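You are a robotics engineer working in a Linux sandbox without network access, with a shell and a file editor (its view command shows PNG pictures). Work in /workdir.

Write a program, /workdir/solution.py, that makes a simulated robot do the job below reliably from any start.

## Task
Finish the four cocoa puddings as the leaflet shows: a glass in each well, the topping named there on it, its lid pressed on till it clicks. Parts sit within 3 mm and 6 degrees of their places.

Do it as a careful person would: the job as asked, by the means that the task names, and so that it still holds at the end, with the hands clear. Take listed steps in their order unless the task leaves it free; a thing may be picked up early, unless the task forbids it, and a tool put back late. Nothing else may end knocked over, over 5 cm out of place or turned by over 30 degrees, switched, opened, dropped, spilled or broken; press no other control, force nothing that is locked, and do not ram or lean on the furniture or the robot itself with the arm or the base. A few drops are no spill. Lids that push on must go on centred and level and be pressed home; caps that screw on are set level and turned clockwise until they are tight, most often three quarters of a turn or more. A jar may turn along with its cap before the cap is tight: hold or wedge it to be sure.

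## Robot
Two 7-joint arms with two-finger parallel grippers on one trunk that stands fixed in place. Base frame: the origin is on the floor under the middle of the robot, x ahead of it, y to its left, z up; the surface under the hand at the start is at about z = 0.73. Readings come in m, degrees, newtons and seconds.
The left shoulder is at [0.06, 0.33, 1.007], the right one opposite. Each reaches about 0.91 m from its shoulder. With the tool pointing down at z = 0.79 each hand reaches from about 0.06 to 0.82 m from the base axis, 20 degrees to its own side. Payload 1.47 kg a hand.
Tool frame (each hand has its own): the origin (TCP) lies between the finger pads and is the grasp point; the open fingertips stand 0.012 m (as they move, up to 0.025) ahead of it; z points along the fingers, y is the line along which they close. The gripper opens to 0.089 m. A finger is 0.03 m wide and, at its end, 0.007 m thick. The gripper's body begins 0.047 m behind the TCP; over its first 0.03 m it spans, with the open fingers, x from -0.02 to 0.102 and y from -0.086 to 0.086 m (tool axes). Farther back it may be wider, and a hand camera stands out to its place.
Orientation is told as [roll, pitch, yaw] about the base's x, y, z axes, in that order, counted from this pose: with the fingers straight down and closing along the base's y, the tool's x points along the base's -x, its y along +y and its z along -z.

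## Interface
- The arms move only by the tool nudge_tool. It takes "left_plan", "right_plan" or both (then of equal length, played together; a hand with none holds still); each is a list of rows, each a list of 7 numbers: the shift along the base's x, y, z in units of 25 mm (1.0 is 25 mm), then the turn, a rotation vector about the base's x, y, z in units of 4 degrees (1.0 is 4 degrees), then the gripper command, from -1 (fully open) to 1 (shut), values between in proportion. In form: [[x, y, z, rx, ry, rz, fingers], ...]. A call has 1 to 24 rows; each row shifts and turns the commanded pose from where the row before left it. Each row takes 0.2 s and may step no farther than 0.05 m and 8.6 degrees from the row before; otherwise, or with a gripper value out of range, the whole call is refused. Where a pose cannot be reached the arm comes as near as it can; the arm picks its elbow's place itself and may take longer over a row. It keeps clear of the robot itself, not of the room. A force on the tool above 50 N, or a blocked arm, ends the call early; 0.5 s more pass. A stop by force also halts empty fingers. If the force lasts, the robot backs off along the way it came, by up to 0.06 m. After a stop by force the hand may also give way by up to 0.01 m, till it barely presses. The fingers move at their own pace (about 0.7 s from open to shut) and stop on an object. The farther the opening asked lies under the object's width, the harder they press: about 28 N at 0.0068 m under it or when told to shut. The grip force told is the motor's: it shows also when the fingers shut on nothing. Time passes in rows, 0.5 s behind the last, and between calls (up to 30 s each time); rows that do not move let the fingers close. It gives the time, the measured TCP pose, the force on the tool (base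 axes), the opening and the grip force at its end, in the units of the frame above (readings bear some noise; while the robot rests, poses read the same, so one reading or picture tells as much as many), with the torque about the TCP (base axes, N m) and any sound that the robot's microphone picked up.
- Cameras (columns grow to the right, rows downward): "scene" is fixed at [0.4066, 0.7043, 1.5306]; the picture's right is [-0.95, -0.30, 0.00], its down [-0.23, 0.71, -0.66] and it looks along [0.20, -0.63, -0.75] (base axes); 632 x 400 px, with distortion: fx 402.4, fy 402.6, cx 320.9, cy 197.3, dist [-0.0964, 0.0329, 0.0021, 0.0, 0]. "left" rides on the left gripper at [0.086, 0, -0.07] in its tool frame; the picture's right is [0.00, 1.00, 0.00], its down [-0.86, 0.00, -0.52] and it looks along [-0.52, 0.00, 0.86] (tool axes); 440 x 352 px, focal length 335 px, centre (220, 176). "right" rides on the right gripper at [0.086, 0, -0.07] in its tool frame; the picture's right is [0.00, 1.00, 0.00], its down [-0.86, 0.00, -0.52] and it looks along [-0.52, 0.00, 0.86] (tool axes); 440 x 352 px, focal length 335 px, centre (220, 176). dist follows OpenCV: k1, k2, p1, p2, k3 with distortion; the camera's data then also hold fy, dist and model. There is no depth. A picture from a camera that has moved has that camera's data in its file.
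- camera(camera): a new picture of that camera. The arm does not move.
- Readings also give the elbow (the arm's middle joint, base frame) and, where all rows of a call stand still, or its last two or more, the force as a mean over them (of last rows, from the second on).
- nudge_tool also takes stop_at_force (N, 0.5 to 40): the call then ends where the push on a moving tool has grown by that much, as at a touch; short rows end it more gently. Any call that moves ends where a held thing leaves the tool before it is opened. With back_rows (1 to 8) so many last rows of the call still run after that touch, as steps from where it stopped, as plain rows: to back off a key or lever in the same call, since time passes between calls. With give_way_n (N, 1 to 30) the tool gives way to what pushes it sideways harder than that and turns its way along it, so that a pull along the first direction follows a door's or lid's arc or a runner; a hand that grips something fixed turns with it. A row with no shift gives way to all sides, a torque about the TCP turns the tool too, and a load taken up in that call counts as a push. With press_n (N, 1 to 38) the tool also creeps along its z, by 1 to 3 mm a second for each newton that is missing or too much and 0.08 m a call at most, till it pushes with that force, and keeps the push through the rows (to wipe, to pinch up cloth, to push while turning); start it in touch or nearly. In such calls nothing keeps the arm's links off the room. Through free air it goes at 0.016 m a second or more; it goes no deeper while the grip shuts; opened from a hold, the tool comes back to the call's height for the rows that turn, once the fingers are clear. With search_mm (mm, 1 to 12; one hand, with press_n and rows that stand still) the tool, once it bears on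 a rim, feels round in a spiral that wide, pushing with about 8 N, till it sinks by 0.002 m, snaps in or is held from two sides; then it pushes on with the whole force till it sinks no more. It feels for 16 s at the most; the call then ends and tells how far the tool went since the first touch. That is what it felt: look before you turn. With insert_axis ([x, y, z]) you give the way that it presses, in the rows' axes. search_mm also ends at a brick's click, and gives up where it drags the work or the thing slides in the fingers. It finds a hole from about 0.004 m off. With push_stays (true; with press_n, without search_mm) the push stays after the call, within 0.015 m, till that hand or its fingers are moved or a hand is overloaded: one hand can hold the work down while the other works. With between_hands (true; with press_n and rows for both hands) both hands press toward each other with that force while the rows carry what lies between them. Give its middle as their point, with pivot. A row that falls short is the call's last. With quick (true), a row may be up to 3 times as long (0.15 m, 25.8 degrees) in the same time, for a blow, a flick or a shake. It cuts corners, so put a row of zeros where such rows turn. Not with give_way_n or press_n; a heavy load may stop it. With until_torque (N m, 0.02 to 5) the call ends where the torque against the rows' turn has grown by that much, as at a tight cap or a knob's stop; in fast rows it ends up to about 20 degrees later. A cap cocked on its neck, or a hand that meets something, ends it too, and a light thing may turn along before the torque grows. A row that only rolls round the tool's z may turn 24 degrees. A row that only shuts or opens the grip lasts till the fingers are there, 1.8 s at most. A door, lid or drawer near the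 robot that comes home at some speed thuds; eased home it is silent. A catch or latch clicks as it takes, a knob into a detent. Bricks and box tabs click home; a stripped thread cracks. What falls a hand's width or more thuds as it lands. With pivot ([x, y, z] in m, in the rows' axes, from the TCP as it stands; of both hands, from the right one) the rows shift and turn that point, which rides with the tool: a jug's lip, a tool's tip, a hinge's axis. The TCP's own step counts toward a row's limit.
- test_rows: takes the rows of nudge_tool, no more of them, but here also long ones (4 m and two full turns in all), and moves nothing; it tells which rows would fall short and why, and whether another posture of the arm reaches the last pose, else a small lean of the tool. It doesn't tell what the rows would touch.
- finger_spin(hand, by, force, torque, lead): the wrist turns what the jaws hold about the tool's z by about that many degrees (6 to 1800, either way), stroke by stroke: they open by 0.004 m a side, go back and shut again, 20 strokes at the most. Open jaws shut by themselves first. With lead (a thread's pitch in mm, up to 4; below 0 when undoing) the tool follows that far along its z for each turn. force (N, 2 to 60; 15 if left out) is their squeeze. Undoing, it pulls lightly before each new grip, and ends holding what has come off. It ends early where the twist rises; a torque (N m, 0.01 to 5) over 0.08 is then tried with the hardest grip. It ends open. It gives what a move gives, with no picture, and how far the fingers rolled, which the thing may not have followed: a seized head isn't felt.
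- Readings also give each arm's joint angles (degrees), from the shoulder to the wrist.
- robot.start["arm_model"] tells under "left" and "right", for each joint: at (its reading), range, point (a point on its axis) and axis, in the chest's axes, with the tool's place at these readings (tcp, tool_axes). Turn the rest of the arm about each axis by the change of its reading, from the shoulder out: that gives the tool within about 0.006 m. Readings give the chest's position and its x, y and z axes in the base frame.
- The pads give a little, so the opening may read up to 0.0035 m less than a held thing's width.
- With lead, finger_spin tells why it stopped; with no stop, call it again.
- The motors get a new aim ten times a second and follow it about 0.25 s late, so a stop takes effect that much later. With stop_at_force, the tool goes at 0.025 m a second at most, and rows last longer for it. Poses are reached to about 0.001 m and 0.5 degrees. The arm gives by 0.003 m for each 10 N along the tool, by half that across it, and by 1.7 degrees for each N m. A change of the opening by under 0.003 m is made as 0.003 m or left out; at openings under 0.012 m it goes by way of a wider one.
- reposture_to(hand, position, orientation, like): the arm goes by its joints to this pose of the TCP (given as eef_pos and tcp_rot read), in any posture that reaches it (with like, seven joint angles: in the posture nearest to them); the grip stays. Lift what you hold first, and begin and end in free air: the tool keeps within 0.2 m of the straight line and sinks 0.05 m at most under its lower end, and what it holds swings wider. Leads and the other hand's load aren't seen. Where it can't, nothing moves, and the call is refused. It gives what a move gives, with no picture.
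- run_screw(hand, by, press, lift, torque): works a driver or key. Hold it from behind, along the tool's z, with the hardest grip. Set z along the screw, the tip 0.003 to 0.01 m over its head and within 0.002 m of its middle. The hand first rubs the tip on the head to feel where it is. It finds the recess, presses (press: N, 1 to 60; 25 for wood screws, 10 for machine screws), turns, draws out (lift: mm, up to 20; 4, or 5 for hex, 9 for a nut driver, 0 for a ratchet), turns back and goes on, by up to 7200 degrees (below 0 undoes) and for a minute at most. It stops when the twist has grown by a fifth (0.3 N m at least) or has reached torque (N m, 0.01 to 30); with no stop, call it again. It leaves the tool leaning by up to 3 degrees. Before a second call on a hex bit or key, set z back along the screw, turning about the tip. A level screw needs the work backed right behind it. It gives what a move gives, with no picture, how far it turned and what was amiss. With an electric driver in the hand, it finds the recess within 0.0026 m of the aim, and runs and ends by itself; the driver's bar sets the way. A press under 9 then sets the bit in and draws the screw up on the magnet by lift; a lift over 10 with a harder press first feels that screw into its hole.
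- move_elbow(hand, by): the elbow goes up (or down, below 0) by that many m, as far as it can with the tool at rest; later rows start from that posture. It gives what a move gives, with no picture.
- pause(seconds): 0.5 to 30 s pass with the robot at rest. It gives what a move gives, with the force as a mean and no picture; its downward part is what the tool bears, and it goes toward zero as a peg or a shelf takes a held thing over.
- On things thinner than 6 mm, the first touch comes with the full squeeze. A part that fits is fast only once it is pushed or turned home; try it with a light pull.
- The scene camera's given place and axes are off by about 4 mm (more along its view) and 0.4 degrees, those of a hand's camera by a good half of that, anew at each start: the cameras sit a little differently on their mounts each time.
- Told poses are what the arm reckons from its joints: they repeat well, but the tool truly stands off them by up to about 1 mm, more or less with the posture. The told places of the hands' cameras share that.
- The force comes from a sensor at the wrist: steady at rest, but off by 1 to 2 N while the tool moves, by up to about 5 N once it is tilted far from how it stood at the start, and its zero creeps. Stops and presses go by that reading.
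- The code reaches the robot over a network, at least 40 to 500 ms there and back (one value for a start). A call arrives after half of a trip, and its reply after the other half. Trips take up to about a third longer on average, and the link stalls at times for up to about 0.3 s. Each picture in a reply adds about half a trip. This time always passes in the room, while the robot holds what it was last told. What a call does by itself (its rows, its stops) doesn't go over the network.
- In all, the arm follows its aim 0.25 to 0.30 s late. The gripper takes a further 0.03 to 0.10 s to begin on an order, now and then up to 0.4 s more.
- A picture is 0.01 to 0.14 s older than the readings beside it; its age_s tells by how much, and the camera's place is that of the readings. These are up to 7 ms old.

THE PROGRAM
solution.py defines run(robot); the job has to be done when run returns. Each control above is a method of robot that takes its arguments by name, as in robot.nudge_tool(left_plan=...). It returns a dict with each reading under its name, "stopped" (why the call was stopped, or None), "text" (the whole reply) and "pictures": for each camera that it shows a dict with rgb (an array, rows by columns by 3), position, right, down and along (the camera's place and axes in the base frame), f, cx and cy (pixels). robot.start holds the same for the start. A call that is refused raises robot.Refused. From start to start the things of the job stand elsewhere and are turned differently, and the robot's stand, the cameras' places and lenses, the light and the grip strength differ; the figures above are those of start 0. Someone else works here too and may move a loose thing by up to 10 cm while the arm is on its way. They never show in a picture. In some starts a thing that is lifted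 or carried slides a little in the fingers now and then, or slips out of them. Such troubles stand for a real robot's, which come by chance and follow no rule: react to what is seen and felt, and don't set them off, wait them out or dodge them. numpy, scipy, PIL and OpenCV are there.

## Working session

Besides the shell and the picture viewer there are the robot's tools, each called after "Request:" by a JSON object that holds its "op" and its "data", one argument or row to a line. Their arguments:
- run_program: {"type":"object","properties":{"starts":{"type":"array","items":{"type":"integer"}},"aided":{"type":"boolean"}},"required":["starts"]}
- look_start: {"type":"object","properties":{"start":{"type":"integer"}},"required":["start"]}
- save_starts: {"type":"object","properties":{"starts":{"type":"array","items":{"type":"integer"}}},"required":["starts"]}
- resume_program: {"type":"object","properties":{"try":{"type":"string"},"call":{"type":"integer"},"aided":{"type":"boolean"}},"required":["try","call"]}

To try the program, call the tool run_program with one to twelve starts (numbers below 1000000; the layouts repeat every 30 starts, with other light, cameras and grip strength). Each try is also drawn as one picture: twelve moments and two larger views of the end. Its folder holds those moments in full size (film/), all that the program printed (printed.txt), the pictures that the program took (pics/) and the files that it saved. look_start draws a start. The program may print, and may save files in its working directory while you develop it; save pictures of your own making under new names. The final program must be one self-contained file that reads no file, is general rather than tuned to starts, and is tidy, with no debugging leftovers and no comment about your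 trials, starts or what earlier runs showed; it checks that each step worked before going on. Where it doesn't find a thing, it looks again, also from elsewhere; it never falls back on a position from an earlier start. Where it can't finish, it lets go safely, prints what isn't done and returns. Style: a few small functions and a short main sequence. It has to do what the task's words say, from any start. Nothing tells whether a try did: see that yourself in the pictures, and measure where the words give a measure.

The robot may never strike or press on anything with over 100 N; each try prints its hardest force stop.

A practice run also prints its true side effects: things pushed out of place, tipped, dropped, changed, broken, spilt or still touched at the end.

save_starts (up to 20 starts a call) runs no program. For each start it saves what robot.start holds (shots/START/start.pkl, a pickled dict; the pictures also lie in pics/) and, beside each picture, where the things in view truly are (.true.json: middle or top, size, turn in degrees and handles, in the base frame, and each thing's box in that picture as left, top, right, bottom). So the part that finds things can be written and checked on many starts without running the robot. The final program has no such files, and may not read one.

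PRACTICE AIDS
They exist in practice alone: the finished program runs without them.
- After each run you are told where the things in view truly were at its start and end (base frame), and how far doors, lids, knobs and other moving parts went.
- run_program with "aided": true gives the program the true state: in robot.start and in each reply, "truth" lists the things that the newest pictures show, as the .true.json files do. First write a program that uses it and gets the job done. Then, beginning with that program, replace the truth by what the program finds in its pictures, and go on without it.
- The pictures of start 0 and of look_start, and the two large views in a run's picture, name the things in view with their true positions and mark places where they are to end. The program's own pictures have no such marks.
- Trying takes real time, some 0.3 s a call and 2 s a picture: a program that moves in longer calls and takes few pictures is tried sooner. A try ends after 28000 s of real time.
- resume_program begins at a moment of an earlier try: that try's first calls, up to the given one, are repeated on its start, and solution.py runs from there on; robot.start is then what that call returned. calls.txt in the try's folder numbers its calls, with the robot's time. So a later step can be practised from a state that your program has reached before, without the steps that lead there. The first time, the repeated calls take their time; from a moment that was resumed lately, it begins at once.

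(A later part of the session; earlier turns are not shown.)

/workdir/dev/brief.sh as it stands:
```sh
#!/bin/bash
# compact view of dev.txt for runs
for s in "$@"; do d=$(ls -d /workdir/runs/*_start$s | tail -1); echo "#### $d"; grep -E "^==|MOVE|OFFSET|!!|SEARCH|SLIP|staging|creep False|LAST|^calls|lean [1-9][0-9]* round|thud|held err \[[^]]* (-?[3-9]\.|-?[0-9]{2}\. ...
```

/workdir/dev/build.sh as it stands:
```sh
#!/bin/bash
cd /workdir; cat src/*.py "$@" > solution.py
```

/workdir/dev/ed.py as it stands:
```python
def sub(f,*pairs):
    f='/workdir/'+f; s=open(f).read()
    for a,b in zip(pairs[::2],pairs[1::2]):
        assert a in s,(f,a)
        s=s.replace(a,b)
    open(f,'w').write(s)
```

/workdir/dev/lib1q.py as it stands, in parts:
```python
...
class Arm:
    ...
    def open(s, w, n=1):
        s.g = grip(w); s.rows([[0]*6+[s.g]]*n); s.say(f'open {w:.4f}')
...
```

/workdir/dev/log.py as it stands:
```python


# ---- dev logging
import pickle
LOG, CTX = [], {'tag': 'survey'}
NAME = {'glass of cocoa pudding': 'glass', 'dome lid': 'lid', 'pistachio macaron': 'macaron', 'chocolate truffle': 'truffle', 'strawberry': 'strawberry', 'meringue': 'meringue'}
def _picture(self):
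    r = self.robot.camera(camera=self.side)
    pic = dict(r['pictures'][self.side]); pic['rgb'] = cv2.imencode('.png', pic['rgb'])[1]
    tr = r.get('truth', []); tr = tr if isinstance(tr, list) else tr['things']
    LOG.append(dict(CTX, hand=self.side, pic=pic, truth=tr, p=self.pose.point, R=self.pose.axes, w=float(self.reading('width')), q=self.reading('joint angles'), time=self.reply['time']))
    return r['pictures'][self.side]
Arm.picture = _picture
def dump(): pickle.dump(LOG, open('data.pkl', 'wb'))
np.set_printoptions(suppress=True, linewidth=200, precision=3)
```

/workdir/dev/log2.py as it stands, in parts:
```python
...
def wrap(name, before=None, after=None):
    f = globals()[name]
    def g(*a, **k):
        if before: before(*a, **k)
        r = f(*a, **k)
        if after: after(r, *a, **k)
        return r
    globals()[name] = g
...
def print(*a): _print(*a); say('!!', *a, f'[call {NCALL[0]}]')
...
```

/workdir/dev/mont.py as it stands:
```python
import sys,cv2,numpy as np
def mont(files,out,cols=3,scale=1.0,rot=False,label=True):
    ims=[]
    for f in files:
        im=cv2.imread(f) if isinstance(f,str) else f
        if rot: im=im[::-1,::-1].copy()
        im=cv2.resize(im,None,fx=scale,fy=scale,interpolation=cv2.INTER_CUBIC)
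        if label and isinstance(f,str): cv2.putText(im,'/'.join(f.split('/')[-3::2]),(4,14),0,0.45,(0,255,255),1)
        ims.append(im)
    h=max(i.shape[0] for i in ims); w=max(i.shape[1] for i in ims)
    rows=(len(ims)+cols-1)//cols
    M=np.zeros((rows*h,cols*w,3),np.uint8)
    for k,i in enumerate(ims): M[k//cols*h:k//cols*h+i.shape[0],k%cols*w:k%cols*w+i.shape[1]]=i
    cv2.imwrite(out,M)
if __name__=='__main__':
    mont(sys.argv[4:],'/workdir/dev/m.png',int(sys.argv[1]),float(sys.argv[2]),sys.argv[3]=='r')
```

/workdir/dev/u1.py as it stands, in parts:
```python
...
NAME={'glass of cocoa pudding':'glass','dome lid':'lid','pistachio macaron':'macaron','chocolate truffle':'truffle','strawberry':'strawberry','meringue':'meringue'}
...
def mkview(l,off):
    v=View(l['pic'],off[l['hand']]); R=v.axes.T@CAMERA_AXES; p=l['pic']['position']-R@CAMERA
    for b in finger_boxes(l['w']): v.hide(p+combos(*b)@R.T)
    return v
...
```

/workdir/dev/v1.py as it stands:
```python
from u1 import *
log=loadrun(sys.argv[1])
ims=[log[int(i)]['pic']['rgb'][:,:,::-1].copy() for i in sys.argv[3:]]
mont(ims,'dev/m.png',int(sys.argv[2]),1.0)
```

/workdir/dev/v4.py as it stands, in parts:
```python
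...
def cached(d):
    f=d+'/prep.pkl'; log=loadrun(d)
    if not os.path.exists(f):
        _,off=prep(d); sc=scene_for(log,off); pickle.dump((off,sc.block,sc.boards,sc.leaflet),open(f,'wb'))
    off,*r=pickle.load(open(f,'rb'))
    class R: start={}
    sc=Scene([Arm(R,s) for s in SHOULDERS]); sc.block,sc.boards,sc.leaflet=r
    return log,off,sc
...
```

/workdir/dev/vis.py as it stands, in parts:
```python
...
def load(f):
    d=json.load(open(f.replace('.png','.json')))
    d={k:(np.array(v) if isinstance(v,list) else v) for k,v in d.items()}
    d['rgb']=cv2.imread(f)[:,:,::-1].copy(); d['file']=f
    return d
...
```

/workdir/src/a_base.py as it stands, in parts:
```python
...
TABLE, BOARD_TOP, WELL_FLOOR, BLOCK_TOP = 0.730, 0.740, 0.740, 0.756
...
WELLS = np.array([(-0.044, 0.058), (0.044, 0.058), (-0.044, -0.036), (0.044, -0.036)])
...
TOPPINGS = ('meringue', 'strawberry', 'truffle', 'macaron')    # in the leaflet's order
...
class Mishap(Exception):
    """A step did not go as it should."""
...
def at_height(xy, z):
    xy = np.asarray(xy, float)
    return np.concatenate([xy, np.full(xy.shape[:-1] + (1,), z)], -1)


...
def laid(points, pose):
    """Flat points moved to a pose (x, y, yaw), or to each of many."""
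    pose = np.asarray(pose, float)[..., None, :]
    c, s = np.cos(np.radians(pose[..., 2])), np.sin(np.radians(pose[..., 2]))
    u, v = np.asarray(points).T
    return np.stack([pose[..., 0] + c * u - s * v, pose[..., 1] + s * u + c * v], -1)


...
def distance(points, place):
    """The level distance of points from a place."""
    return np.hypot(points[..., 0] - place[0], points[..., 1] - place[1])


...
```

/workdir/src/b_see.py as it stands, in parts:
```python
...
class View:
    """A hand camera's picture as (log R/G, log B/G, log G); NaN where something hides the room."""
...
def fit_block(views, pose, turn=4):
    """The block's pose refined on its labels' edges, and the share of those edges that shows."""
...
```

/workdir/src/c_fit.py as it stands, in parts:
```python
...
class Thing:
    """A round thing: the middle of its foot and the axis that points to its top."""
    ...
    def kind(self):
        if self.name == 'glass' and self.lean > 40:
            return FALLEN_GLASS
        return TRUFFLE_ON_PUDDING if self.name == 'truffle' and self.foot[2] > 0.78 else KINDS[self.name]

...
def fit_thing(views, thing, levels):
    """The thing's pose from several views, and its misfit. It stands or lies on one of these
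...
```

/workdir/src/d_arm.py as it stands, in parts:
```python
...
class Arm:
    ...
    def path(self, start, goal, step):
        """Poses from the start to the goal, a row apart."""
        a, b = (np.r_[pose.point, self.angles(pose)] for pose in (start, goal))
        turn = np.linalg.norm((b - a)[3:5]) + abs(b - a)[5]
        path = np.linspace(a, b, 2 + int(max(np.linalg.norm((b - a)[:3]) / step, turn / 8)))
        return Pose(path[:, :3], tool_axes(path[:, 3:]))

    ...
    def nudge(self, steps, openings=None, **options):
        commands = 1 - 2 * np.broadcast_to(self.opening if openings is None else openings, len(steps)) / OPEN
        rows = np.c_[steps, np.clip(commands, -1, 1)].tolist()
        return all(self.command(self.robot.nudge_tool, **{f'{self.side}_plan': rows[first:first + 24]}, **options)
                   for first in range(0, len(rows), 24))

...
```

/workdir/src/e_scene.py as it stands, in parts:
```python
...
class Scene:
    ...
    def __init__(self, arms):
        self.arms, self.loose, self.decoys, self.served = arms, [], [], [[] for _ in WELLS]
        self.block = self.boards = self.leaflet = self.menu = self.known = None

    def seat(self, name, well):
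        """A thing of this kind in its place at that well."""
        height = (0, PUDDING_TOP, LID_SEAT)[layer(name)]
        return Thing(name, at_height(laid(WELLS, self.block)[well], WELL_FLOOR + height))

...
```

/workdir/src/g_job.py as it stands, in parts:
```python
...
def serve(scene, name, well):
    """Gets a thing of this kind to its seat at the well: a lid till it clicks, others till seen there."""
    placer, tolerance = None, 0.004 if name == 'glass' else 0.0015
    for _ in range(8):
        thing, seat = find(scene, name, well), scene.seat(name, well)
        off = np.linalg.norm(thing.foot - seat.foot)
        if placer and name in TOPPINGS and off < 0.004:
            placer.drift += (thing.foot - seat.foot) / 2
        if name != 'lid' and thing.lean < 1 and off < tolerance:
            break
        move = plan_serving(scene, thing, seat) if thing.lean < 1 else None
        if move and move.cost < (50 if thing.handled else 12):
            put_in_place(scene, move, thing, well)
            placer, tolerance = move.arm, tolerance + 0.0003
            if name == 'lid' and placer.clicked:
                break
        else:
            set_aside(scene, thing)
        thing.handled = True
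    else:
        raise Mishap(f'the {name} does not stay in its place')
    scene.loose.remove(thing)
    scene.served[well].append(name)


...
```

```bash
cd /workdir && cat > dev/w1.py <<'EOF'
from v4 import *
# in-well inspections: error of thing relative to error of block in the same views
import collections
R=collections.defaultdict(list); store=[]
for d in sorted(glob.glob('runs/01[67]_*')):
    log,off,sc=cached(d); W=laid(WELLS,sc.block)
    for i,l in enumerate(log):
        if l['tag']!='close' or l['id']!=i or distance(W,l['foot']).min()>0.01 or l['name']=='lid': continue
        V=[mkview(x,off) for x in log[i:i+3]]
        T=[t for x in log[i:i+3] for t in x['truth']]
        bt=[t for t in T if 'block' in t['name']][0]
        store.append((d,i,l['name'],l['foot'],V,T,sc,bt))
pickle.dump([(d,i,n,f,[(v.axes,v.eye,v.f,v.centre,v.colour.astype(np.float16)) for v in V],T,sc.block,bt) for d,i,n,f,V,T,sc,bt in store],open('/tmp/inwell.pkl','wb'))
print(len(store))
EOF
python3 dev/w1.py
cat > dev/w2.py <<'EOF'
from u1 import *
import u1, collections
def mk(a):
    v=View.__new__(View); v.axes,v.eye,v.f,v.centre,c=a; v.colour=c.astype(np.float32); return v
D=pickle.load(open('/tmp/inwell.pkl','rb'))
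def tr(T,name,foot): return np.array(min([t for t in T if NAME.get(t['name'])==name],key=lambda t:distance(np.array(t['centre']),foot))['centre'])
if __name__=='__main__':
  R=collections.defaultdict(list)
  for d,i,n,f,V,T,block,bt in D:
    V=[mk(v) for v in V]; b,_=fit_block(V,block,turn=0); be=(b[:2]-bt['centre'][:2])*1000
    th,m=fit_thing(V,Thing(n,at_height(f[:2],0.74 if n=='glass' else 0.794)),np.array([0.74 if n=='glass' else 0.794]))
    e=(th.middle-tr(T,n,f))[:2]*1000; R['glass' if n=='glass' else 'top'].append(e-be); R[d[-3:]+('g' if n=='glass' else 't')].append(e-be)
    if n!='glass':
        try:
            g,m=fit_thing(V,Thing('glass',at_height(f[:2],0.74)),np.array([0.74])); ge=(g.middle-tr(T,'glass',f))[:2]*1000
            R['top-glass same views'].append(e-ge); print(d[-3:],n,(e-ge).round(1),round(m,2),round(g.lean),g.foot[2].round(4))
        except Mishap as x: print(x)
  for k,v in R.items(): print(k,len(v),np.mean(v,0).round(2),np.std(v,0).round(2))
EOF
python3 dev/w2.py
```

```text
68
120 meringue [ 0.7 -0.3] 0.35 0 0.74
120 strawberry [-0.   0.2] 0.55 0 0.74
120 truffle [-0.1 -0.8] 0.64 0 0.74
120 truffle [ 0.1 -0.7] 0.49 0 0.74
120 macaron [ 5.4 -0.6] 0.8 13 0.7463
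120 macaron [ 2.3 -8.9] 1.03 22 0.7508
123 meringue [0.6 0.1] 0.15 0 0.74
123 strawberry [-0.3  0.7] 0.18 0 0.74
123 truffle [-0.4  0.1] 0.28 0 0.74
123 macaron [-0.2 -0.6] 0.44 0 0.74
133 meringue [0.9 0.7] 0.49 0 0.74
133 strawberry [0.1 0.3] 0.31 0 0.74
133 truffle [0.2 0.1] 0.4 0 0.74
133 macaron [ 6.8 -3.4] 0.77 21 0.7524
137 meringue [0.8 0.1] 0.25 0 0.74
137 strawberry [ 0. -1.] 0.47 0 0.74
137 truffle [-0.6 -0.2] 0.6 0 0.74
137 macaron [ 0.3 -0. ] 0.69 0 0.74
137 macaron [ 0.2 -0.1] 0.46 0 0.74
126 meringue [ 0.5 -0.1] 0.29 0 0.74
126 strawberry [ 0.2 -0.1] 0.76 0 0.74
126 truffle [ 0.5 -0.6] 0.37 0 0.74
126 macaron [ 0.4 -0.6] 0.64 0 0.74
135 meringue [ 0.4 -0.1] 0.41 0 0.74
135 strawberry [2.7 0.6] 0.94 11 0.7442
135 truffle [0.5 0.3] 0.5 0 0.74
135 macaron [ 0.7 -0.2] 0.52 0 0.74
141 meringue [ 0.7 -0.7] 0.44 0 0.74
141 strawberry [ 0.4 -0.1] 0.53 0 0.74
141 truffle [ 0.  -1.8] 0.2 0 0.74
141 macaron [7.5 4.3] 0.55 23 0.7474
147 meringue [-0.   0.7] 0.48 0 0.74
147 strawberry [ 0.1 -0.5] 0.38 0 0.74
147 truffle [ 0.2 -0.3] 0.58 0 0.74
147 macaron [5.8 4.7] 0.73 19 0.7475
glass 33 [-0.51 -0.14] [0.45 0.41]
120g 4 [-0.31 -0.34] [0.4  0.39]
top 35 [ 0.02 -0.38] [0.45 0.44]
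120t 6 [ 0.2  -0.62] [0.16 0.39]
top-glass same views 35 [ 1.07 -0.25] [2.03 1.99]
123g 4 [-0.78 -0.45] [0.55 0.34]
123t 4 [-0.52 -0.43] [0.1  0.02]
133g 5 [-0.76 -0.13] [0.39 0.43]
133t 4 [0.2  0.23] [0.36 0.13]
137g 4 [-0.48 -0.06] [0.29 0.2 ]
137t 5 [ 0.17 -0.36] [0.3  0.15]
126g 4 [-0.21  0.3 ] [0.1  0.09]
126t 4 [ 0.19 -0.41] [0.2 0.4]
135g 4 [-0.67 -0.13] [0.52 0.32]
135t 4 [-0.3  -0.24] [0.67 0.27]
141g 4 [-0.37 -0.28] [0.43 0.5 ]
141t 4 [ 0.28 -1.03] [0.39 0.34]
147g 4 [-0.44 -0.03] [0.36 0.36]
147t 4 [-0.17 -0.05] [0.45 0.25]
```

```bash
cd /workdir && cat > /tmp/e.py <<'EOF'
import sys; sys.path.insert(0,'dev')
from ed import sub
sub('src/e_scene.py',
"        self.block = self.boards = self.leaflet = self.menu = self.known = None\n",
"        self.block = self.boards = self.leaflet = self.menu = self.known = None\n        self.play = np.zeros(WELLS.shape)          # how far each glass stands off its well's middle\n",
"at_height(laid(WELLS, self.block)[well], WELL_FLOOR + height))","at_height(laid(WELLS, self.block)[well] + self.play[well], WELL_FLOOR + height))")
sub('src/g_job.py',
"if placer and name in TOPPINGS and off < 0.004:","if placer and name != 'lid' and off < 0.004:",
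"""    scene.loose.remove(thing)
""","""    if name == 'glass':
        scene.play[well] = 0.8 * (thing.foot - seat.foot)[:2]
    scene.loose.remove(thing)
""")
EOF
python3 /tmp/e.py; grep -B3 -A3 SLIP runs/01[34]_start18/dev.txt | cut -c1-200; dev/brief.sh 18 | cut -c1-700 | head -8; cat dev/x1.py
```

```text
#### /workdir/runs/014_start18
 staging strawberry cost 1.5 | staging macaron cost 0.5 |
== glass w0 c 26 | MOVE 0.5 left [-10 5 0] -> [-20 5 0] | [58] SEARCH | OFFSET 1.2 [-0.8 -1. 0. ] |
== glass w1 c 71 | MOVE 0.8 left [20 10 0] -> [-20 10 0] | [102] SEARCH | OFFSET 1.3 [-0.8 -1. 0. ] |
== glass w2 c 115 | MOVE 0.5 left [0 0 0] -> [-20 0 0] | [146] SEARCH | OFFSET 0.3 [-0.3 -0. 0. ] |
== glass w3 c 158 | MOVE 0.5 left [0 0 0] -> [-30 0 0] | [189] SEARCH | OFFSET 1.3 [-1.2 -0.6 0. ] |
== meringue w1 c 201 | MOVE 3.8 right [20 25 0] -> [30 25 0] | OFFSET 1.3 [-0.8 -1. 0. ] |
== strawberry w0 c 253 | MOVE 4.7 left [-20 30 0] -> [-20 30 0] | OFFSET 0.8 [ 0.2 -0.8 0. ] |

def run(robot):
    warnings.simplefilter('ignore')
    robot = _Robot(robot)
    sc = Scene([Arm(robot, s) for s in SHOULDERS])
    try:
        survey(sc)
        rng = np.random.default_rng(int(sc.block[0]*1e5))
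        done = []
        for k, th in enumerate([t for t in sc.loose if t.name == 'glass'][:3] + [t for t in sc.loose if t.name == 'lid'][:3]):
            try:
                f = locate(sc, close_views(sc, th), th); th.foot, th.axis = f.foot, f.axis
                t0, t1 = (-15, 60) if k % 2 == 0 or th.name == 'lid' else (55, -20)
                if th.name == 'lid': t0, t1 = -25, 70
                ways = combos(YAWS, [t0], ALONG, DEEP)
                picks, costs, opening = grasps(sc, th, ways)
                side, way = np.unravel_index(costs.argmin(), costs.shape)
                if not np.isfinite(costs.min()): continue
                arm = sc.arms[side]
                big = Thing('lid', th.foot); big.kind = big.kind._replace(radius=0.05)
                spot = free_spot(sc, big)
                axes = tilted(arm.bearing(spot) + rng.uniform(-25, 25), t1)
                pick(sc, Move(0, arm, chosen(picks, way), opening, Pose(spot, axes)), th)
                arm.move(raised(arm.pose, 0.89), 0.02)
                arm.move(Pose(spot + 0.14 * UP, axes), 0.03)
                arm.move(Pose(spot + (0.055 if th.name == 'glass' else 0.06) * UP, axes), 0.01)
                say('DROP', th.name, th.middle, 'axis', th.axis)
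                let_go(arm); arm.rise()
                th.foot = at_height(th.middle[:2], spot[2]); ax = th.axis.copy(); th.axis = UP
                done.append((th, ax))
            except Mishap as m:
                say('mishap', m); back_off(sc)
        say('READY at call', NCALL[0])
        survey(sc)
        T = {}
        for l in LOG[-12:]:
            for t in l['truth']: T[t['name'], tuple(np.round(t['centre'], 2))] = t
        for th, ax in done:
            t = min([t for t in T.values() if NAME.get(t['name']) == th.name], key=lambda t: distance(np.array(t['centre']), th.foot))
            say(t, ax)
            try: close_views(sc, Thing(th.name, at_height(np.array(t['centre'][:2]) + rng.normal(0, 0.005, 2), 0.73)))
            except Mishap as m: say(m)
            for l in LOG[-3:]: l['dropaxis'] = ax
    except BaseException:
        say(traceback.format_exc())
    finally:
        open('dev.txt', 'w').write('\n'.join(OUT) + '\n'); dump()
```

```bash
cd /workdir && ls runs/013_start18; grep -n -B6 -A3 -i "left the tool\|slipped" runs/013_start18/dev.txt runs/013_start18/printed.txt 2>/dev/null | cut -c1-220 | head -40; grep -n -i -B3 -A1 "left the tool" runs/013_start18/calls.txt | cut -c1-300 | head
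```

```text
calls.txt
data.pkl
dev.txt
film
film.png
pics
prep.pkl
printed.txt
solution.py
runs/013_start18/dev.txt-143-  let go foot [0.602 0.068 0.759] lean 0 F [ 2.3 -0.3 -1.3] q [17 35 11 96 -8 50  1]
runs/013_start18/dev.txt-144- inspect#110 l [0.599 0.072 0.749] lean 21 round 0.39 mis 0.77 n105 err [ 0.2 -0.4  0.8] T20
runs/013_start18/dev.txt-145-  staging way (array([330.   ,  15.   ,   0.   ,   0.005]), np.int64(15), np.float64(0.036), np.float64(0.09))
runs/013_start18/dev.txt-146-  MOVE call 567 cost 0.8 left [-30  -6   2] -> [-40  15   0] at [0.41 0.06 0.78] hold [-0. -5.]
runs/013_start18/dev.txt-147-  refit#113 near d [-0.7  0.2] mis 0.35 n36 err [-0.5 -0.2  0.8] T20
runs/013_start18/dev.txt-148-  gripped 51.5 17.7N q [25 42  2 84 -4 60 -1]
runs/013_start18/dev.txt:149:   [582] nudge_tool stopped in row 9 (left hand): the held thing left the tool; the commanded pose is now the measured one  [0.5, 0.2, -0.4]
runs/013_start18/dev.txt:150:!! glass: it slipped out of the fingers
runs/013_start18/dev.txt-151-  let go foot [0.452 0.064 0.777] lean 5 F [ 0.5  0.2 -0.4] q [ 26   8   8 136   0  26  -4]
runs/013_start18/dev.txt-152-!! glass: the glass does not show where it is looked for
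runs/013_start18/dev.txt-153-SURVEY 9 [  0.639   0.112 269.609] [('lid', 538, -322), ('lid', 806, -194), ('lid', 642, -104), ('lid', 690, -202), ('gla', 518, -14), ('str', 748, -32), ('mac', 680, -24), ('mer', 720, -128)
--
runs/013_start18/printed.txt-1-glass: what is seen does not look like the glass
runs/013_start18/printed.txt-2-glass: what is seen does not look like the glass
runs/013_start18/printed.txt-3-glass: what is seen does not look like the glass
runs/013_start18/printed.txt-4-glass: what is seen does not look like the glass
runs/013_start18/printed.txt-5-glass: the glass does not show where it is looked for
runs/013_start18/printed.txt:6:glass: it slipped out of the fingers
runs/013_start18/printed.txt-7-glass: the glass does not show where it is looked for
runs/013_start18/printed.txt-8-glass: the right hand met something on its way
runs/013_start18/printed.txt-9-glass: what is seen does not look like the glass
```

```bash
cd /workdir && cat > dev/drop.py <<'EOF'

# ---- dev: injected drops
_move = Arm.move
DROP = dict(rng=None, seen=set(), p=0.4)
def _mv(self, goal, step=0.03, **o):
    if DROP['rng'] is None: DROP['rng'] = np.random.default_rng(int(self.robot.start['pictures']['left']['rgb'].sum()))
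    rng, t = DROP['rng'], self.load
    key = (t.name, ST.get('well')) if t else None
    if t and step == 0.02 and key not in DROP['seen']:
        DROP['seen'].add(key)
        if rng.random() < DROP['p']:
            points, axes = self.path(self.pose, goal, step)
            turns = Rotation.from_matrix(axes[1:] @ axes[:-1].transpose(0, 2, 1)).as_rotvec(degrees=True)
            steps = np.c_[np.diff(points, axis=0) / 0.025, turns / 4]
            k = int(rng.integers(0, len(steps)))
            self.load = None
            ops = np.where(np.arange(len(steps)) < k, self.opening, t.kind.width + 0.015)[:k + 3]
            self.nudge(steps[:k + 3], ops); self.opening = ops[-1]
            raise Mishap(f'DROPPED {t.name} row {k} of {len(steps)} at {points[min(k + 1, len(steps))].round(2)}')
    return _move(self, goal, step, **o)
Arm.move = _mv
wrap('serve', lambda sc, n, w: ST.update(well=int(w)))
EOF
dev/build.sh dev/log.py dev/log2.py dev/drop.py
```

```text
(no output)
```

Request:
{"op": "run_program", "data": {
  "starts": [124,128,131,142],
  "aided": true
}}

```text
start 124: the program ran to its end; ended at 1522 s after 894 calls; force stops 0; side effects: none; picture: runs/018_start124/film.png
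truly, at the start (base frame, m): marble serving block middle [0.659, 0.164, 0.743], turned 3.0 degrees; glass of cocoa pudding middle [0.555, 0.421, 0.771], turned -90.0 degrees; strawberry middle [0.441, -0.05, 0.742], turned 42.0 degrees; glass of cocoa pudding middle [0.555, 0.333, 0.771], turned -90.0 degrees; meringue middle [0.517, -0.116, 0.752], turned 134.0 degrees; glass of cocoa pudding middle [0.682, 0.407, 0.771], turned -58.0 degrees; pistachio macaron middle [0.646, -0.244, 0.739], turned 179.0 degrees; glass of cocoa pudding middle [0.657, 0.326, 0.771], turned -2.0 degrees; chocolate truffle middle [0.509, -0.264, 0.741], turned -16.0 degrees; dome lid middle [0.604, -0.04, 0.757], turned 35.0 degrees; dome lid middle [0.664, -0.154, 0.757], turned -5.0 degrees; dome lid middle [0.785, -0.208, 0.752], turned 155.0 degrees; dome lid middle [0.804, -0.114, 0.747], turned 43.0 degrees; glass board middle [0.615, 0.377, 0.735], turned -90.0 degrees; topping board middle [0.615, -0.09, 0.735], turned -90.0 degrees
truly, at the end (base frame, m): marble serving block middle [0.659, 0.164, 0.743], turned 3.0 degrees; glass of cocoa pudding middle [0.618, 0.126, 0.771], turned -119.0 degrees; strawberry middle [0.612, 0.219, 0.806], turned 72.0 degrees; glass of cocoa pudding middle [0.706, 0.13, 0.771], turned -109.0 degrees; meringue middle [0.701, 0.224, 0.806], turned 163.0 degrees; glass of cocoa pudding middle [0.701, 0.224, 0.771], turned -79.0 degrees; pistachio macaron middle [0.617, 0.125, 0.803], turned 170.0 degrees; glass of cocoa pudding middle [0.613, 0.219, 0.771], turned -60.0 degrees; chocolate truffle middle [0.706, 0.131, 0.805], turned 15.0 degrees; dome lid middle [0.706, 0.13, 0.811], turned 46.0 degrees; dome lid middle [0.618, 0.126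, 0.811], turned 17.0 degrees; dome lid middle [0.613, 0.219, 0.811], turned 178.0 degrees; dome lid middle [0.701, 0.224, 0.811], turned 64.0 degrees; pudding leaflet middle [0.883, 0.165, 0.863], turned -90.0 degrees; glass board middle [0.615, 0.377, 0.735], turned -90.0 degrees; topping board middle [0.615, -0.09, 0.735], turned -90.0 degrees
Trying again: DROPPED glass row 4 of 10 at [0.64 0.24 0.84]
Trying again: DROPPED glass row 22 of 23 at [0.62 0.08 0.89]
Trying again: DROPPED strawberry row 2 of 13 at [ 0.47 -0.    0.86]
Trying again: DROPPED lid row 7 of 15 at [ 0.67 -0.03  0.88]
Trying again: DROPPED lid row 4 of 11 at [ 0.74 -0.12  0.8 ]

start 128: the program ran to its end; ended at 2103 s after 1117 calls; force stops 0; side effects: none; picture: runs/018_start128/film.png
truly, at the start (base frame, m): marble serving block middle [0.647, 0.059, 0.743], turned -88.0 degrees; glass of cocoa pudding middle [0.572, 0.318, 0.771], turned -92.0 degrees; strawberry middle [0.5, -0.235, 0.752], turned -162.0 degrees; glass of cocoa pudding middle [0.582, 0.226, 0.771], turned -76.0 degrees; meringue middle [0.513, -0.359, 0.742], turned 61.0 degrees; glass of cocoa pudding middle [0.682, 0.314, 0.771], turned -92.0 degrees; pistachio macaron middle [0.784, -0.248, 0.739], turned 35.0 degrees; glass of cocoa pudding middle [0.688, 0.226, 0.771], turned 25.0 degrees; chocolate truffle middle [0.64, -0.344, 0.741], turned -63.0 degrees; dome lid middle [0.577, -0.165, 0.757], turned 99.0 degrees; dome lid middle [0.675, -0.196, 0.757], turned -64.0 degrees; dome lid middle [0.663, -0.093, 0.757], turned -2.0 degrees; dome lid middle [0.714, -0.29, 0.757], turned -179.0 degrees; glass board middle [0.631, 0.272, 0.735], turned -92.0 degrees; topping board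 middle [0.615, -0.19, 0.735], turned -90.0 degrees
truly, at the end (base frame, m): marble serving block middle [0.647, 0.059, 0.743], turned -88.0 degrees; glass of cocoa pudding middle [0.613, 0.014, 0.771], turned -126.0 degrees; strawberry middle [0.705, 0.104, 0.806], turned -128.0 degrees; glass of cocoa pudding middle [0.61, 0.102, 0.771], turned 165.0 degrees; meringue middle [0.706, 0.018, 0.806], turned 82.0 degrees; glass of cocoa pudding middle [0.704, 0.104, 0.771], turned -110.0 degrees; pistachio macaron middle [0.609, 0.102, 0.803], turned 93.0 degrees; glass of cocoa pudding middle [0.707, 0.018, 0.771], turned -3.0 degrees; chocolate truffle middle [0.611, 0.014, 0.805], turned -119.0 degrees; dome lid middle [0.613, 0.014, 0.811], turned 106.0 degrees; dome lid middle [0.707, 0.018, 0.811], turned -44.0 degrees; dome lid middle [0.704, 0.104, 0.811], turned 84.0 degrees; dome lid middle [0.61, 0.102, 0.811], turned -139.0 degrees; pudding leaflet middle [0.887, 0.065, 0.863], turned -90.0 degrees; glass board middle [0.631, 0.272, 0.735], turned -92.0 degrees; topping board middle [0.615, -0.19, 0.735], turned -90.0 degrees
Trying again: DROPPED glass row 4 of 8 at [0.58 0.13 0.84]
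Trying again: DROPPED meringue row 12 of 20 at [ 0.54 -0.11  0.86]
Trying again: DROPPED truffle row 16 of 20 at [ 0.59 -0.02  0.86]
Trying again: DROPPED lid row 2 of 8 at [ 0.63 -0.05  0.87]

start 131: the program ran to its end; ended at 2018 s after 1132 calls; force stops 0; side effects: none; picture: runs/018_start131/film.png
truly, at the start (base frame, m): marble serving block middle [0.645, 0.207, 0.743], turned -90.0 degrees; glass of cocoa pudding middle [0.56, 0.479, 0.771], turned -157.0 degrees; strawberry middle [0.515, -0.15, 0.752], turned -107.0 degrees; glass of cocoa pudding middle [0.586, 0.387, 0.771], turned 57.0 degrees; meringue middle [0.624, 0.075, 0.752], turned -170.0 degrees; glass of cocoa pudding middle [0.66, 0.479, 0.771], turned -90.0 degrees; pistachio macaron middle [0.592, -0.205, 0.739], turned 96.0 degrees; glass of cocoa pudding middle [0.661, 0.391, 0.771], turned -90.0 degrees; chocolate truffle middle [0.472, -0.009, 0.751], turned -165.0 degrees; dome lid middle [0.615, 0.003, 0.757], turned -90.0 degrees; dome lid middle [0.63, -0.082, 0.757], turned -86.0 degrees; dome lid middle [0.754, -0.088, 0.757], turned 78.0 degrees; dome lid middle [0.748, -0.191, 0.752], turned -9.0 degrees; topping board middle [0.615, -0.04, 0.735], turned -90.0 degrees; glass board middle [0.61, 0.435, 0.735], turned -90.0 degrees; pudding leaflet middle [0.878, 0.191, 0.863], turned -90.0 degrees
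truly, at the end (base frame, m): marble serving block middle [0.645, 0.207, 0.743], turned -90.0 degrees; glass of cocoa pudding middle [0.61, 0.252, 0.771], turned -158.0 degrees; strawberry middle [0.705, 0.251, 0.806], turned 0.0 degrees; glass of cocoa pudding middle [0.704, 0.252, 0.771], turned 37.0 degrees; meringue middle [0.703, 0.163, 0.806], turned -171.0 degrees; glass of cocoa pudding middle [0.704, 0.163, 0.771], turned 44.0 degrees; pistachio macaron middle [0.611, 0.252, 0.803], turned 136.0 degrees; glass of cocoa pudding middle [0.609, 0.164, 0.771], turned -37.0 degrees; chocolate truffle middle [0.608, 0.165, 0.805], turned -166.0 degrees; dome lid middle [0.704, 0.252, 0.811], turned -67.0 degrees; dome lid middle [0.61, 0.252, 0.811], turned -55.0 degrees; dome lid middle [0.704, 0.163, 0.811], turned 73.0 degrees; dome lid middle [0.609, 0.164, 0.811], turned 56.0 degrees; pudding leaflet middle [0.878, 0.191, 0.863], turned -90.0 degrees; glass board middle [0.611, 0.435, 0.735], turned -90.0 degrees; topping board middle [0.615, -0.04, 0.735], turned -90.0 degrees
Trying again: DROPPED glass row 2 of 10 at [0.63 0.34 0.89]
Trying again: DROPPED glass row 2 of 14 at [0.64 0.42 0.84]
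Trying again: DROPPED glass row 8 of 14 at [0.58 0.31 0.84]
Trying again: DROPPED strawberry row 13 of 19 at [0.53 0.12 0.86]
Trying again: DROPPED lid row 0 of 11 at [0.61 0.02 0.87]
Trying again: no lid is seen where it is looked for
Trying again: DROPPED lid row 5 of 16 at [ 0.66 -0.01  0.87]

start 142: the program ran to its end; ended at 3287 s after 1731 calls; force stops 0; side effects: none; picture: runs/018_start142/film.png
truly, at the start (base frame, m): marble serving block middle [0.615, 0.065, 0.743], turned -90.0 degrees; glass of cocoa pudding middle [0.555, 0.331, 0.771], turned -19.0 degrees; strawberry middle [0.724, -0.088, 0.752], turned 169.0 degrees; glass of cocoa pudding middle [0.555, 0.233, 0.771], turned -90.0 degrees; meringue middle [0.672, -0.087, 0.752], turned 26.0 degrees; glass of cocoa pudding middle [0.665, 0.321, 0.771], turned -90.0 degrees; pistachio macaron middle [0.578, -0.353, 0.739], turned -55.0 degrees; glass of cocoa pudding middle [0.665, 0.233, 0.771], turned -90.0 degrees; chocolate truffle middle [0.653, -0.346, 0.741], turned -117.0 degrees; dome lid middle [0.615, -0.158, 0.757], turned -91.0 degrees; dome lid middle [0.585, -0.246, 0.757], turned -157.0 degrees; dome lid middle [0.715, -0.159, 0.757], turned -91.0 degrees; dome lid middle [0.781, -0.283, 0.753], turned 112.0 degrees; topping board middle [0.614, -0.2, 0.735], turned -91.0 degrees; glass board middle [0.615, 0.277, 0.735], turned -90.0 degrees
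truly, at the end (base frame, m): marble serving block middle [0.614, 0.065, 0.743], turned -90.0 degrees; glass of cocoa pudding middle [0.579, 0.109, 0.771], turned -39.0 degrees; strawberry middle [0.671, 0.11, 0.806], turned -171.0 degrees; glass of cocoa pudding middle [0.673, 0.022, 0.771], turned -107.0 degrees; meringue middle [0.674, 0.021, 0.806], turned -10.0 degrees; glass of cocoa pudding middle [0.578, 0.021, 0.771], turned 131.0 degrees; pistachio macaron middle [0.579, 0.108, 0.803], turned -74.0 degrees; glass of cocoa pudding middle [0.673, 0.11, 0.771], turned -99.0 degrees; chocolate truffle middle [0.579, 0.021, 0.805], turned 111.0 degrees; dome lid middle [0.567, -0.085, 0.757], turned 103.0 degrees; dome lid middle [0.585, -0.246, 0.757], turned -157.0 degrees; dome lid middle [0.673, 0.11, 0.811], turned -63.0 degrees; dome lid middle [0.781, -0.283, 0.753], turned 112.0 degrees; glass board middle [0.615, 0.277, 0.735], turned -90.0 degrees; pudding leaflet middle [0.887, 0.065, 0.863], turned -90.0 degrees; topping board middle [0.614, -0.2, 0.735], turned -91.0 degrees
Trying again: DROPPED glass row 9 of 14 at [0.59 0.15 0.89]
Trying again: DROPPED meringue row 1 of 10 at [ 0.64 -0.06  0.86]
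Trying again: DROPPED truffle row 16 of 21 at [ 0.57 -0.03  0.86]
Trying again: DROPPED lid row 7 of 11 at [ 0.56 -0.01  0.87]
Trying again: the left hand did not feel the lid
Trying again: the left hand did not feel the lid
Trying again: the left hand did not feel the lid
Trying again: the right hand did not feel the lid
Trying again: the left hand did not feel the lid
Trying again: the right hand did not feel the lid
Trying again: the left hand did not feel the lid
Trying again: the right hand did not feel the lid
Trying again: the right hand did not feel the lid
Trying again: the right hand did not feel the lid
Trying again: the left hand did not feel the lid
Trying again: the right hand did not feel the lid
Trying again: the right hand did not feel the lid
Trying again: the right hand did not feel the lid
Trying again: the right hand did not feel the lid
Trying again: the lid does not show where it is looked for
Trying again: the right hand did not feel the lid
Not done: the lid of the meringue pudding
Not done: the lid of the macaron pudding
Not done: the lid of the truffle pudding
```

```bash
cd /workdir; dev/brief.sh 124 128 131 | grep -E "DROP|###" | cut -c1-620; grep -A14 "DROPPED lid" runs/018_start142/dev.txt | cut -c1-200
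```

```text
#### /workdir/runs/018_start124
== glass w3 c 26 | MOVE 0.6 left [ 0 10 0] -> [-20 10 0] |!! Trying again: DROPPED glass row 4 of 10 at [0.64 0.24 0.84] [call 52] |
== glass w0 c 255 | MOVE 3.2 right [-30 25 0] -> [50 25 0] | [283] nudge_tool thud [0.3, 0.2, 0.1] |!! Trying again: DROPPED glass row 22 of 23 at [0.62 0.08 0.89] [call 283] |
== strawberry w0 c 413 | MOVE 5.1 left [-20 30 0] -> [-10 30 0] | [442] nudge_tool thud [0.5, 1.1, -0.3] |!! Trying again: DROPPED strawberry row 2 of 13 at [ 0.47 -0. 0.86] [call 442] |
== lid w1 c 660 | MOVE 5.3 right [20 45 0] -> [40 45 0] | [688] nudge_tool thud [1.2, -0.3, 0.2] |!! Trying again: DROPPED lid row 7 of 15 at [ 0.67 -0.03 0.88] [call 688] |
== lid w0 c 794 | #159 lean 11 T11 | staging lid cost 2.0 | MOVE 2.0 right [-2 24 3] -> [20 35 0] |!! Trying again: DROPPED lid row 4 of 11 at [ 0.74 -0.12 0.8 ] [call 822] |
#### /workdir/runs/018_start128
== glass w0 c 73 | MOVE 0.6 left [-10 10 0] -> [-20 10 0] |!! Trying again: DROPPED glass row 4 of 8 at [0.58 0.13 0.84] [call 99] |
== meringue w1 c 301 | MOVE 5.0 right [30 25 0] -> [30 25 0] | [332] nudge_tool thud [-0.4, 0.4, 1.0] |!! Trying again: DROPPED meringue row 12 of 20 at [ 0.54 -0.11 0.86] [call 332] |
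== truffle w3 c 468 | MOVE 4.6 right [-60 10 0] -> [30 10 0] |!! Trying again: DROPPED truffle row 16 of 20 at [ 0.59 -0.02 0.86] [call 499] |
== lid w1 c 867 | MOVE 1.5 right [20 20 0] -> [30 20 0] |!! Trying again: DROPPED lid row 2 of 8 at [ 0.63 -0.05 0.87] [call 893] |
#### /workdir/runs/018_start131
== glass w0 c 35 | MOVE 0.5 left [10 5 0] -> [-10 5 0] | [62] nudge_tool thud [-0.1, 0.0, 0.0] |!! Trying again: DROPPED glass row 2 of 10 at [0.63 0.34 0.89] [call 62] |
== glass w1 c 174 | MOVE 0.6 left [10 5 0] -> [-10 5 0] |!! Trying again: DROPPED glass row 2 of 14 at [0.64 0.42 0.84] [call 200] |
== glass w2 c 311 | MOVE 0.5 left [20 0 0] -> [-10 0 0] |!! Trying again: DROPPED glass row 8 of 14 at [0.58 0.31 0.84] [call 337] |
== strawberry w0 c 549 | MOVE 4.1 left [-50 30 0] -> [-10 30 0] | [578] nudge_tool thud [0.0, 0.6, -0.2] |!! Trying again: DROPPED strawberry row 13 of 19 at [0.53 0.12 0.86] [call 578] |
== lid w0 c 791 | MOVE 0.8 left [-30 5 0] -> [-10 5 0] | [818] nudge_tool thud [0.3, 0.0, -0.3] |!! Trying again: DROPPED lid row 0 of 11 at [0.61 0.02 0.87] [call 818] |
== lid w1 c 919 | MOVE 3.3 right [20 45 0] -> [40 45 0] | [947] nudge_tool thud [1.1, -0.7, 0.0] |!! Trying again: DROPPED lid row 5 of 16 at [ 0.66 -0.01 0.87] [call 947] |
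!! Trying again: DROPPED lid row 7 of 11 at [ 0.56 -0.01  0.87] [call 822]
SURVEY#155 3 [  0.614   0.065 269.86 ] lid:776,-284 lid:584,-246 lid:572,-84
== lid well 1 t=1619.5 call 851
 inspect#167 r [ 0.566 -0.085  0.765] lean 0 round 0.08 mis [0.24] err [-0.6 -0.4 24.8] T180
  MOVE call 859 cost 1.0 left [-40  10   0] -> [-30  10   0] at [0.67 0.02 0.83] hold [-4. -2.]
  refit#170 d [0.  0.6] mis 0.13 n36 err [-0.6  0.2 24.8] T180
  creep True miss [ 0.7 -0.5  0.5]
!! Trying again: the left hand did not feel the lid [call 874]
SURVEY#171 3 [  0.614   0.065 270.07 ] lid:774,-284 lid:584,-246 lid:564,-90
== lid well 1 t=1716.8 call 903
 inspect#183 r [ 0.566 -0.085  0.765] lean 0 round 0.10 mis [0.26] err [-0.5 -0.4 24.8] T180
  MOVE call 911 cost 1.1 left [-20  10   0] -> [-30  10   0] at [0.67 0.02 0.83] hold [-4. -2.]
  refit#186 d [-0.1  0.6] mis 0.17 n36 err [-0.6  0.2 24.8] T180
  creep True miss [0.  0.7 0.5]
!! Trying again: the left hand did not feel the lid [call 926]
```

```bash
cd /workdir && grep -h -E "DROP|'name'" runs/015_*/dev.txt | cut -c1-200; grep -h -E "inspect.*T[0-9]+$" runs/018_*/dev.txt | grep -v "T[01]$" | grep -v T180 | cut -c1-140; python3 dev/v1.py runs/018_start142 3 167 168 169
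```

```text
DROP glass [ 0.47  -0.018  0.776] axis [-0.477  0.839  0.262]
DROP glass [0.395 0.089 0.766] axis [0.755 0.602 0.262]
{'name': 'glass of cocoa pudding', 'centre': [0.46, -0.006, 0.756], 'size': [0.052, 0.052, 0.062], 'yaw': -151.0, 'tilt': 90, 'foot_top_z': [0.727, 0.785]} [-0.477  0.839  0.262]
{'name': 'glass of cocoa pudding', 'centre': [0.403, 0.09, 0.756], 'size': [0.052, 0.052, 0.062], 'yaw': -53.0, 'tilt': 90, 'foot_top_z': [0.719, 0.793]} [0.755 0.602 0.262]
DROP glass [0.457 0.041 0.774] axis [-0.852  0.449  0.269]
{'name': 'glass of cocoa pudding', 'centre': [0.466, 0.089, 0.756], 'size': [0.052, 0.052, 0.062], 'yaw': 64.0, 'tilt': 90, 'foot_top_z': [0.724, 0.788]} [-0.852  0.449  0.269]
 inspect#28 l [0.635 0.269 0.767] lean 88 round 0.39 mis [0.61, 0.46] err [-0.8  0.7  1.6] T89
 inspect#159 r [ 0.781 -0.208  0.736] lean 11 round 0.57 mis [0.08] err [-0.6 -0.6  1.2] T11
 inspect#36 l [0.582 0.175 0.768] lean 89 round 0.59 mis [1.18, 0.67] err [1.1 0.4 2.5] T90
 inspect#112 r [ 0.585 -0.038  0.742] lean 87 round 0.81 mis [0.33] err [0.2 0.  0.3] T96
 inspect#116 r [ 0.53  -0.263  0.762] lean 146 round 0.79 mis [0.24] err [ 2.   2.1 -0.2] T46
 inspect#120 l [0.572 0.262 0.762] lean 175 round 0.82 mis [0.19] err [ 1.1  0.4 -0.4] T82
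 inspect#124 r [ 0.521 -0.231  0.753] lean 90 round 0.86 mis [0.14] err [0.7 0.6 1.3] T82
 inspect#169 r [ 0.646 -0.06   0.741] lean 18 round 0.54 mis [0.63] err [0.2 1.3 0.9] T15
 inspect#31 l [0.644 0.344 0.751] lean 50 round 0.47 mis [0.67, 0.56] err [ 1.1 -0.5  2.6] T51
 inspect#59 l [0.644 0.387 0.767] lean 88 round 0.47 mis [1.03, 0.46] err [ 1.2 -1.   2.7] T90
 inspect#87 l [0.573 0.341 0.739] lean 20 round 0.35 mis [0.43, 0.38] err [ 0.8 -0.1 -0.2] T21
 inspect#221 r [ 0.748 -0.188  0.737] lean 11 round 0.60 mis [0.28] err [-0.5 -0.1  1.2] T12
 inspect#58 l [0.579 0.154 0.762] lean 80 round 0.37 mis [1.11, 0.4] err [0.  1.5 1.2] T79
 inspect#90 l [0.595 0.271 0.756] lean 122 round 0.96 mis [0.22] err [-0.2  0.6  2. ] T122
 inspect#126 r [ 0.546 -0.041  0.742] lean 88 round 0.89 mis [0.18] err [-0.9 -0.5  0.4] T82
```

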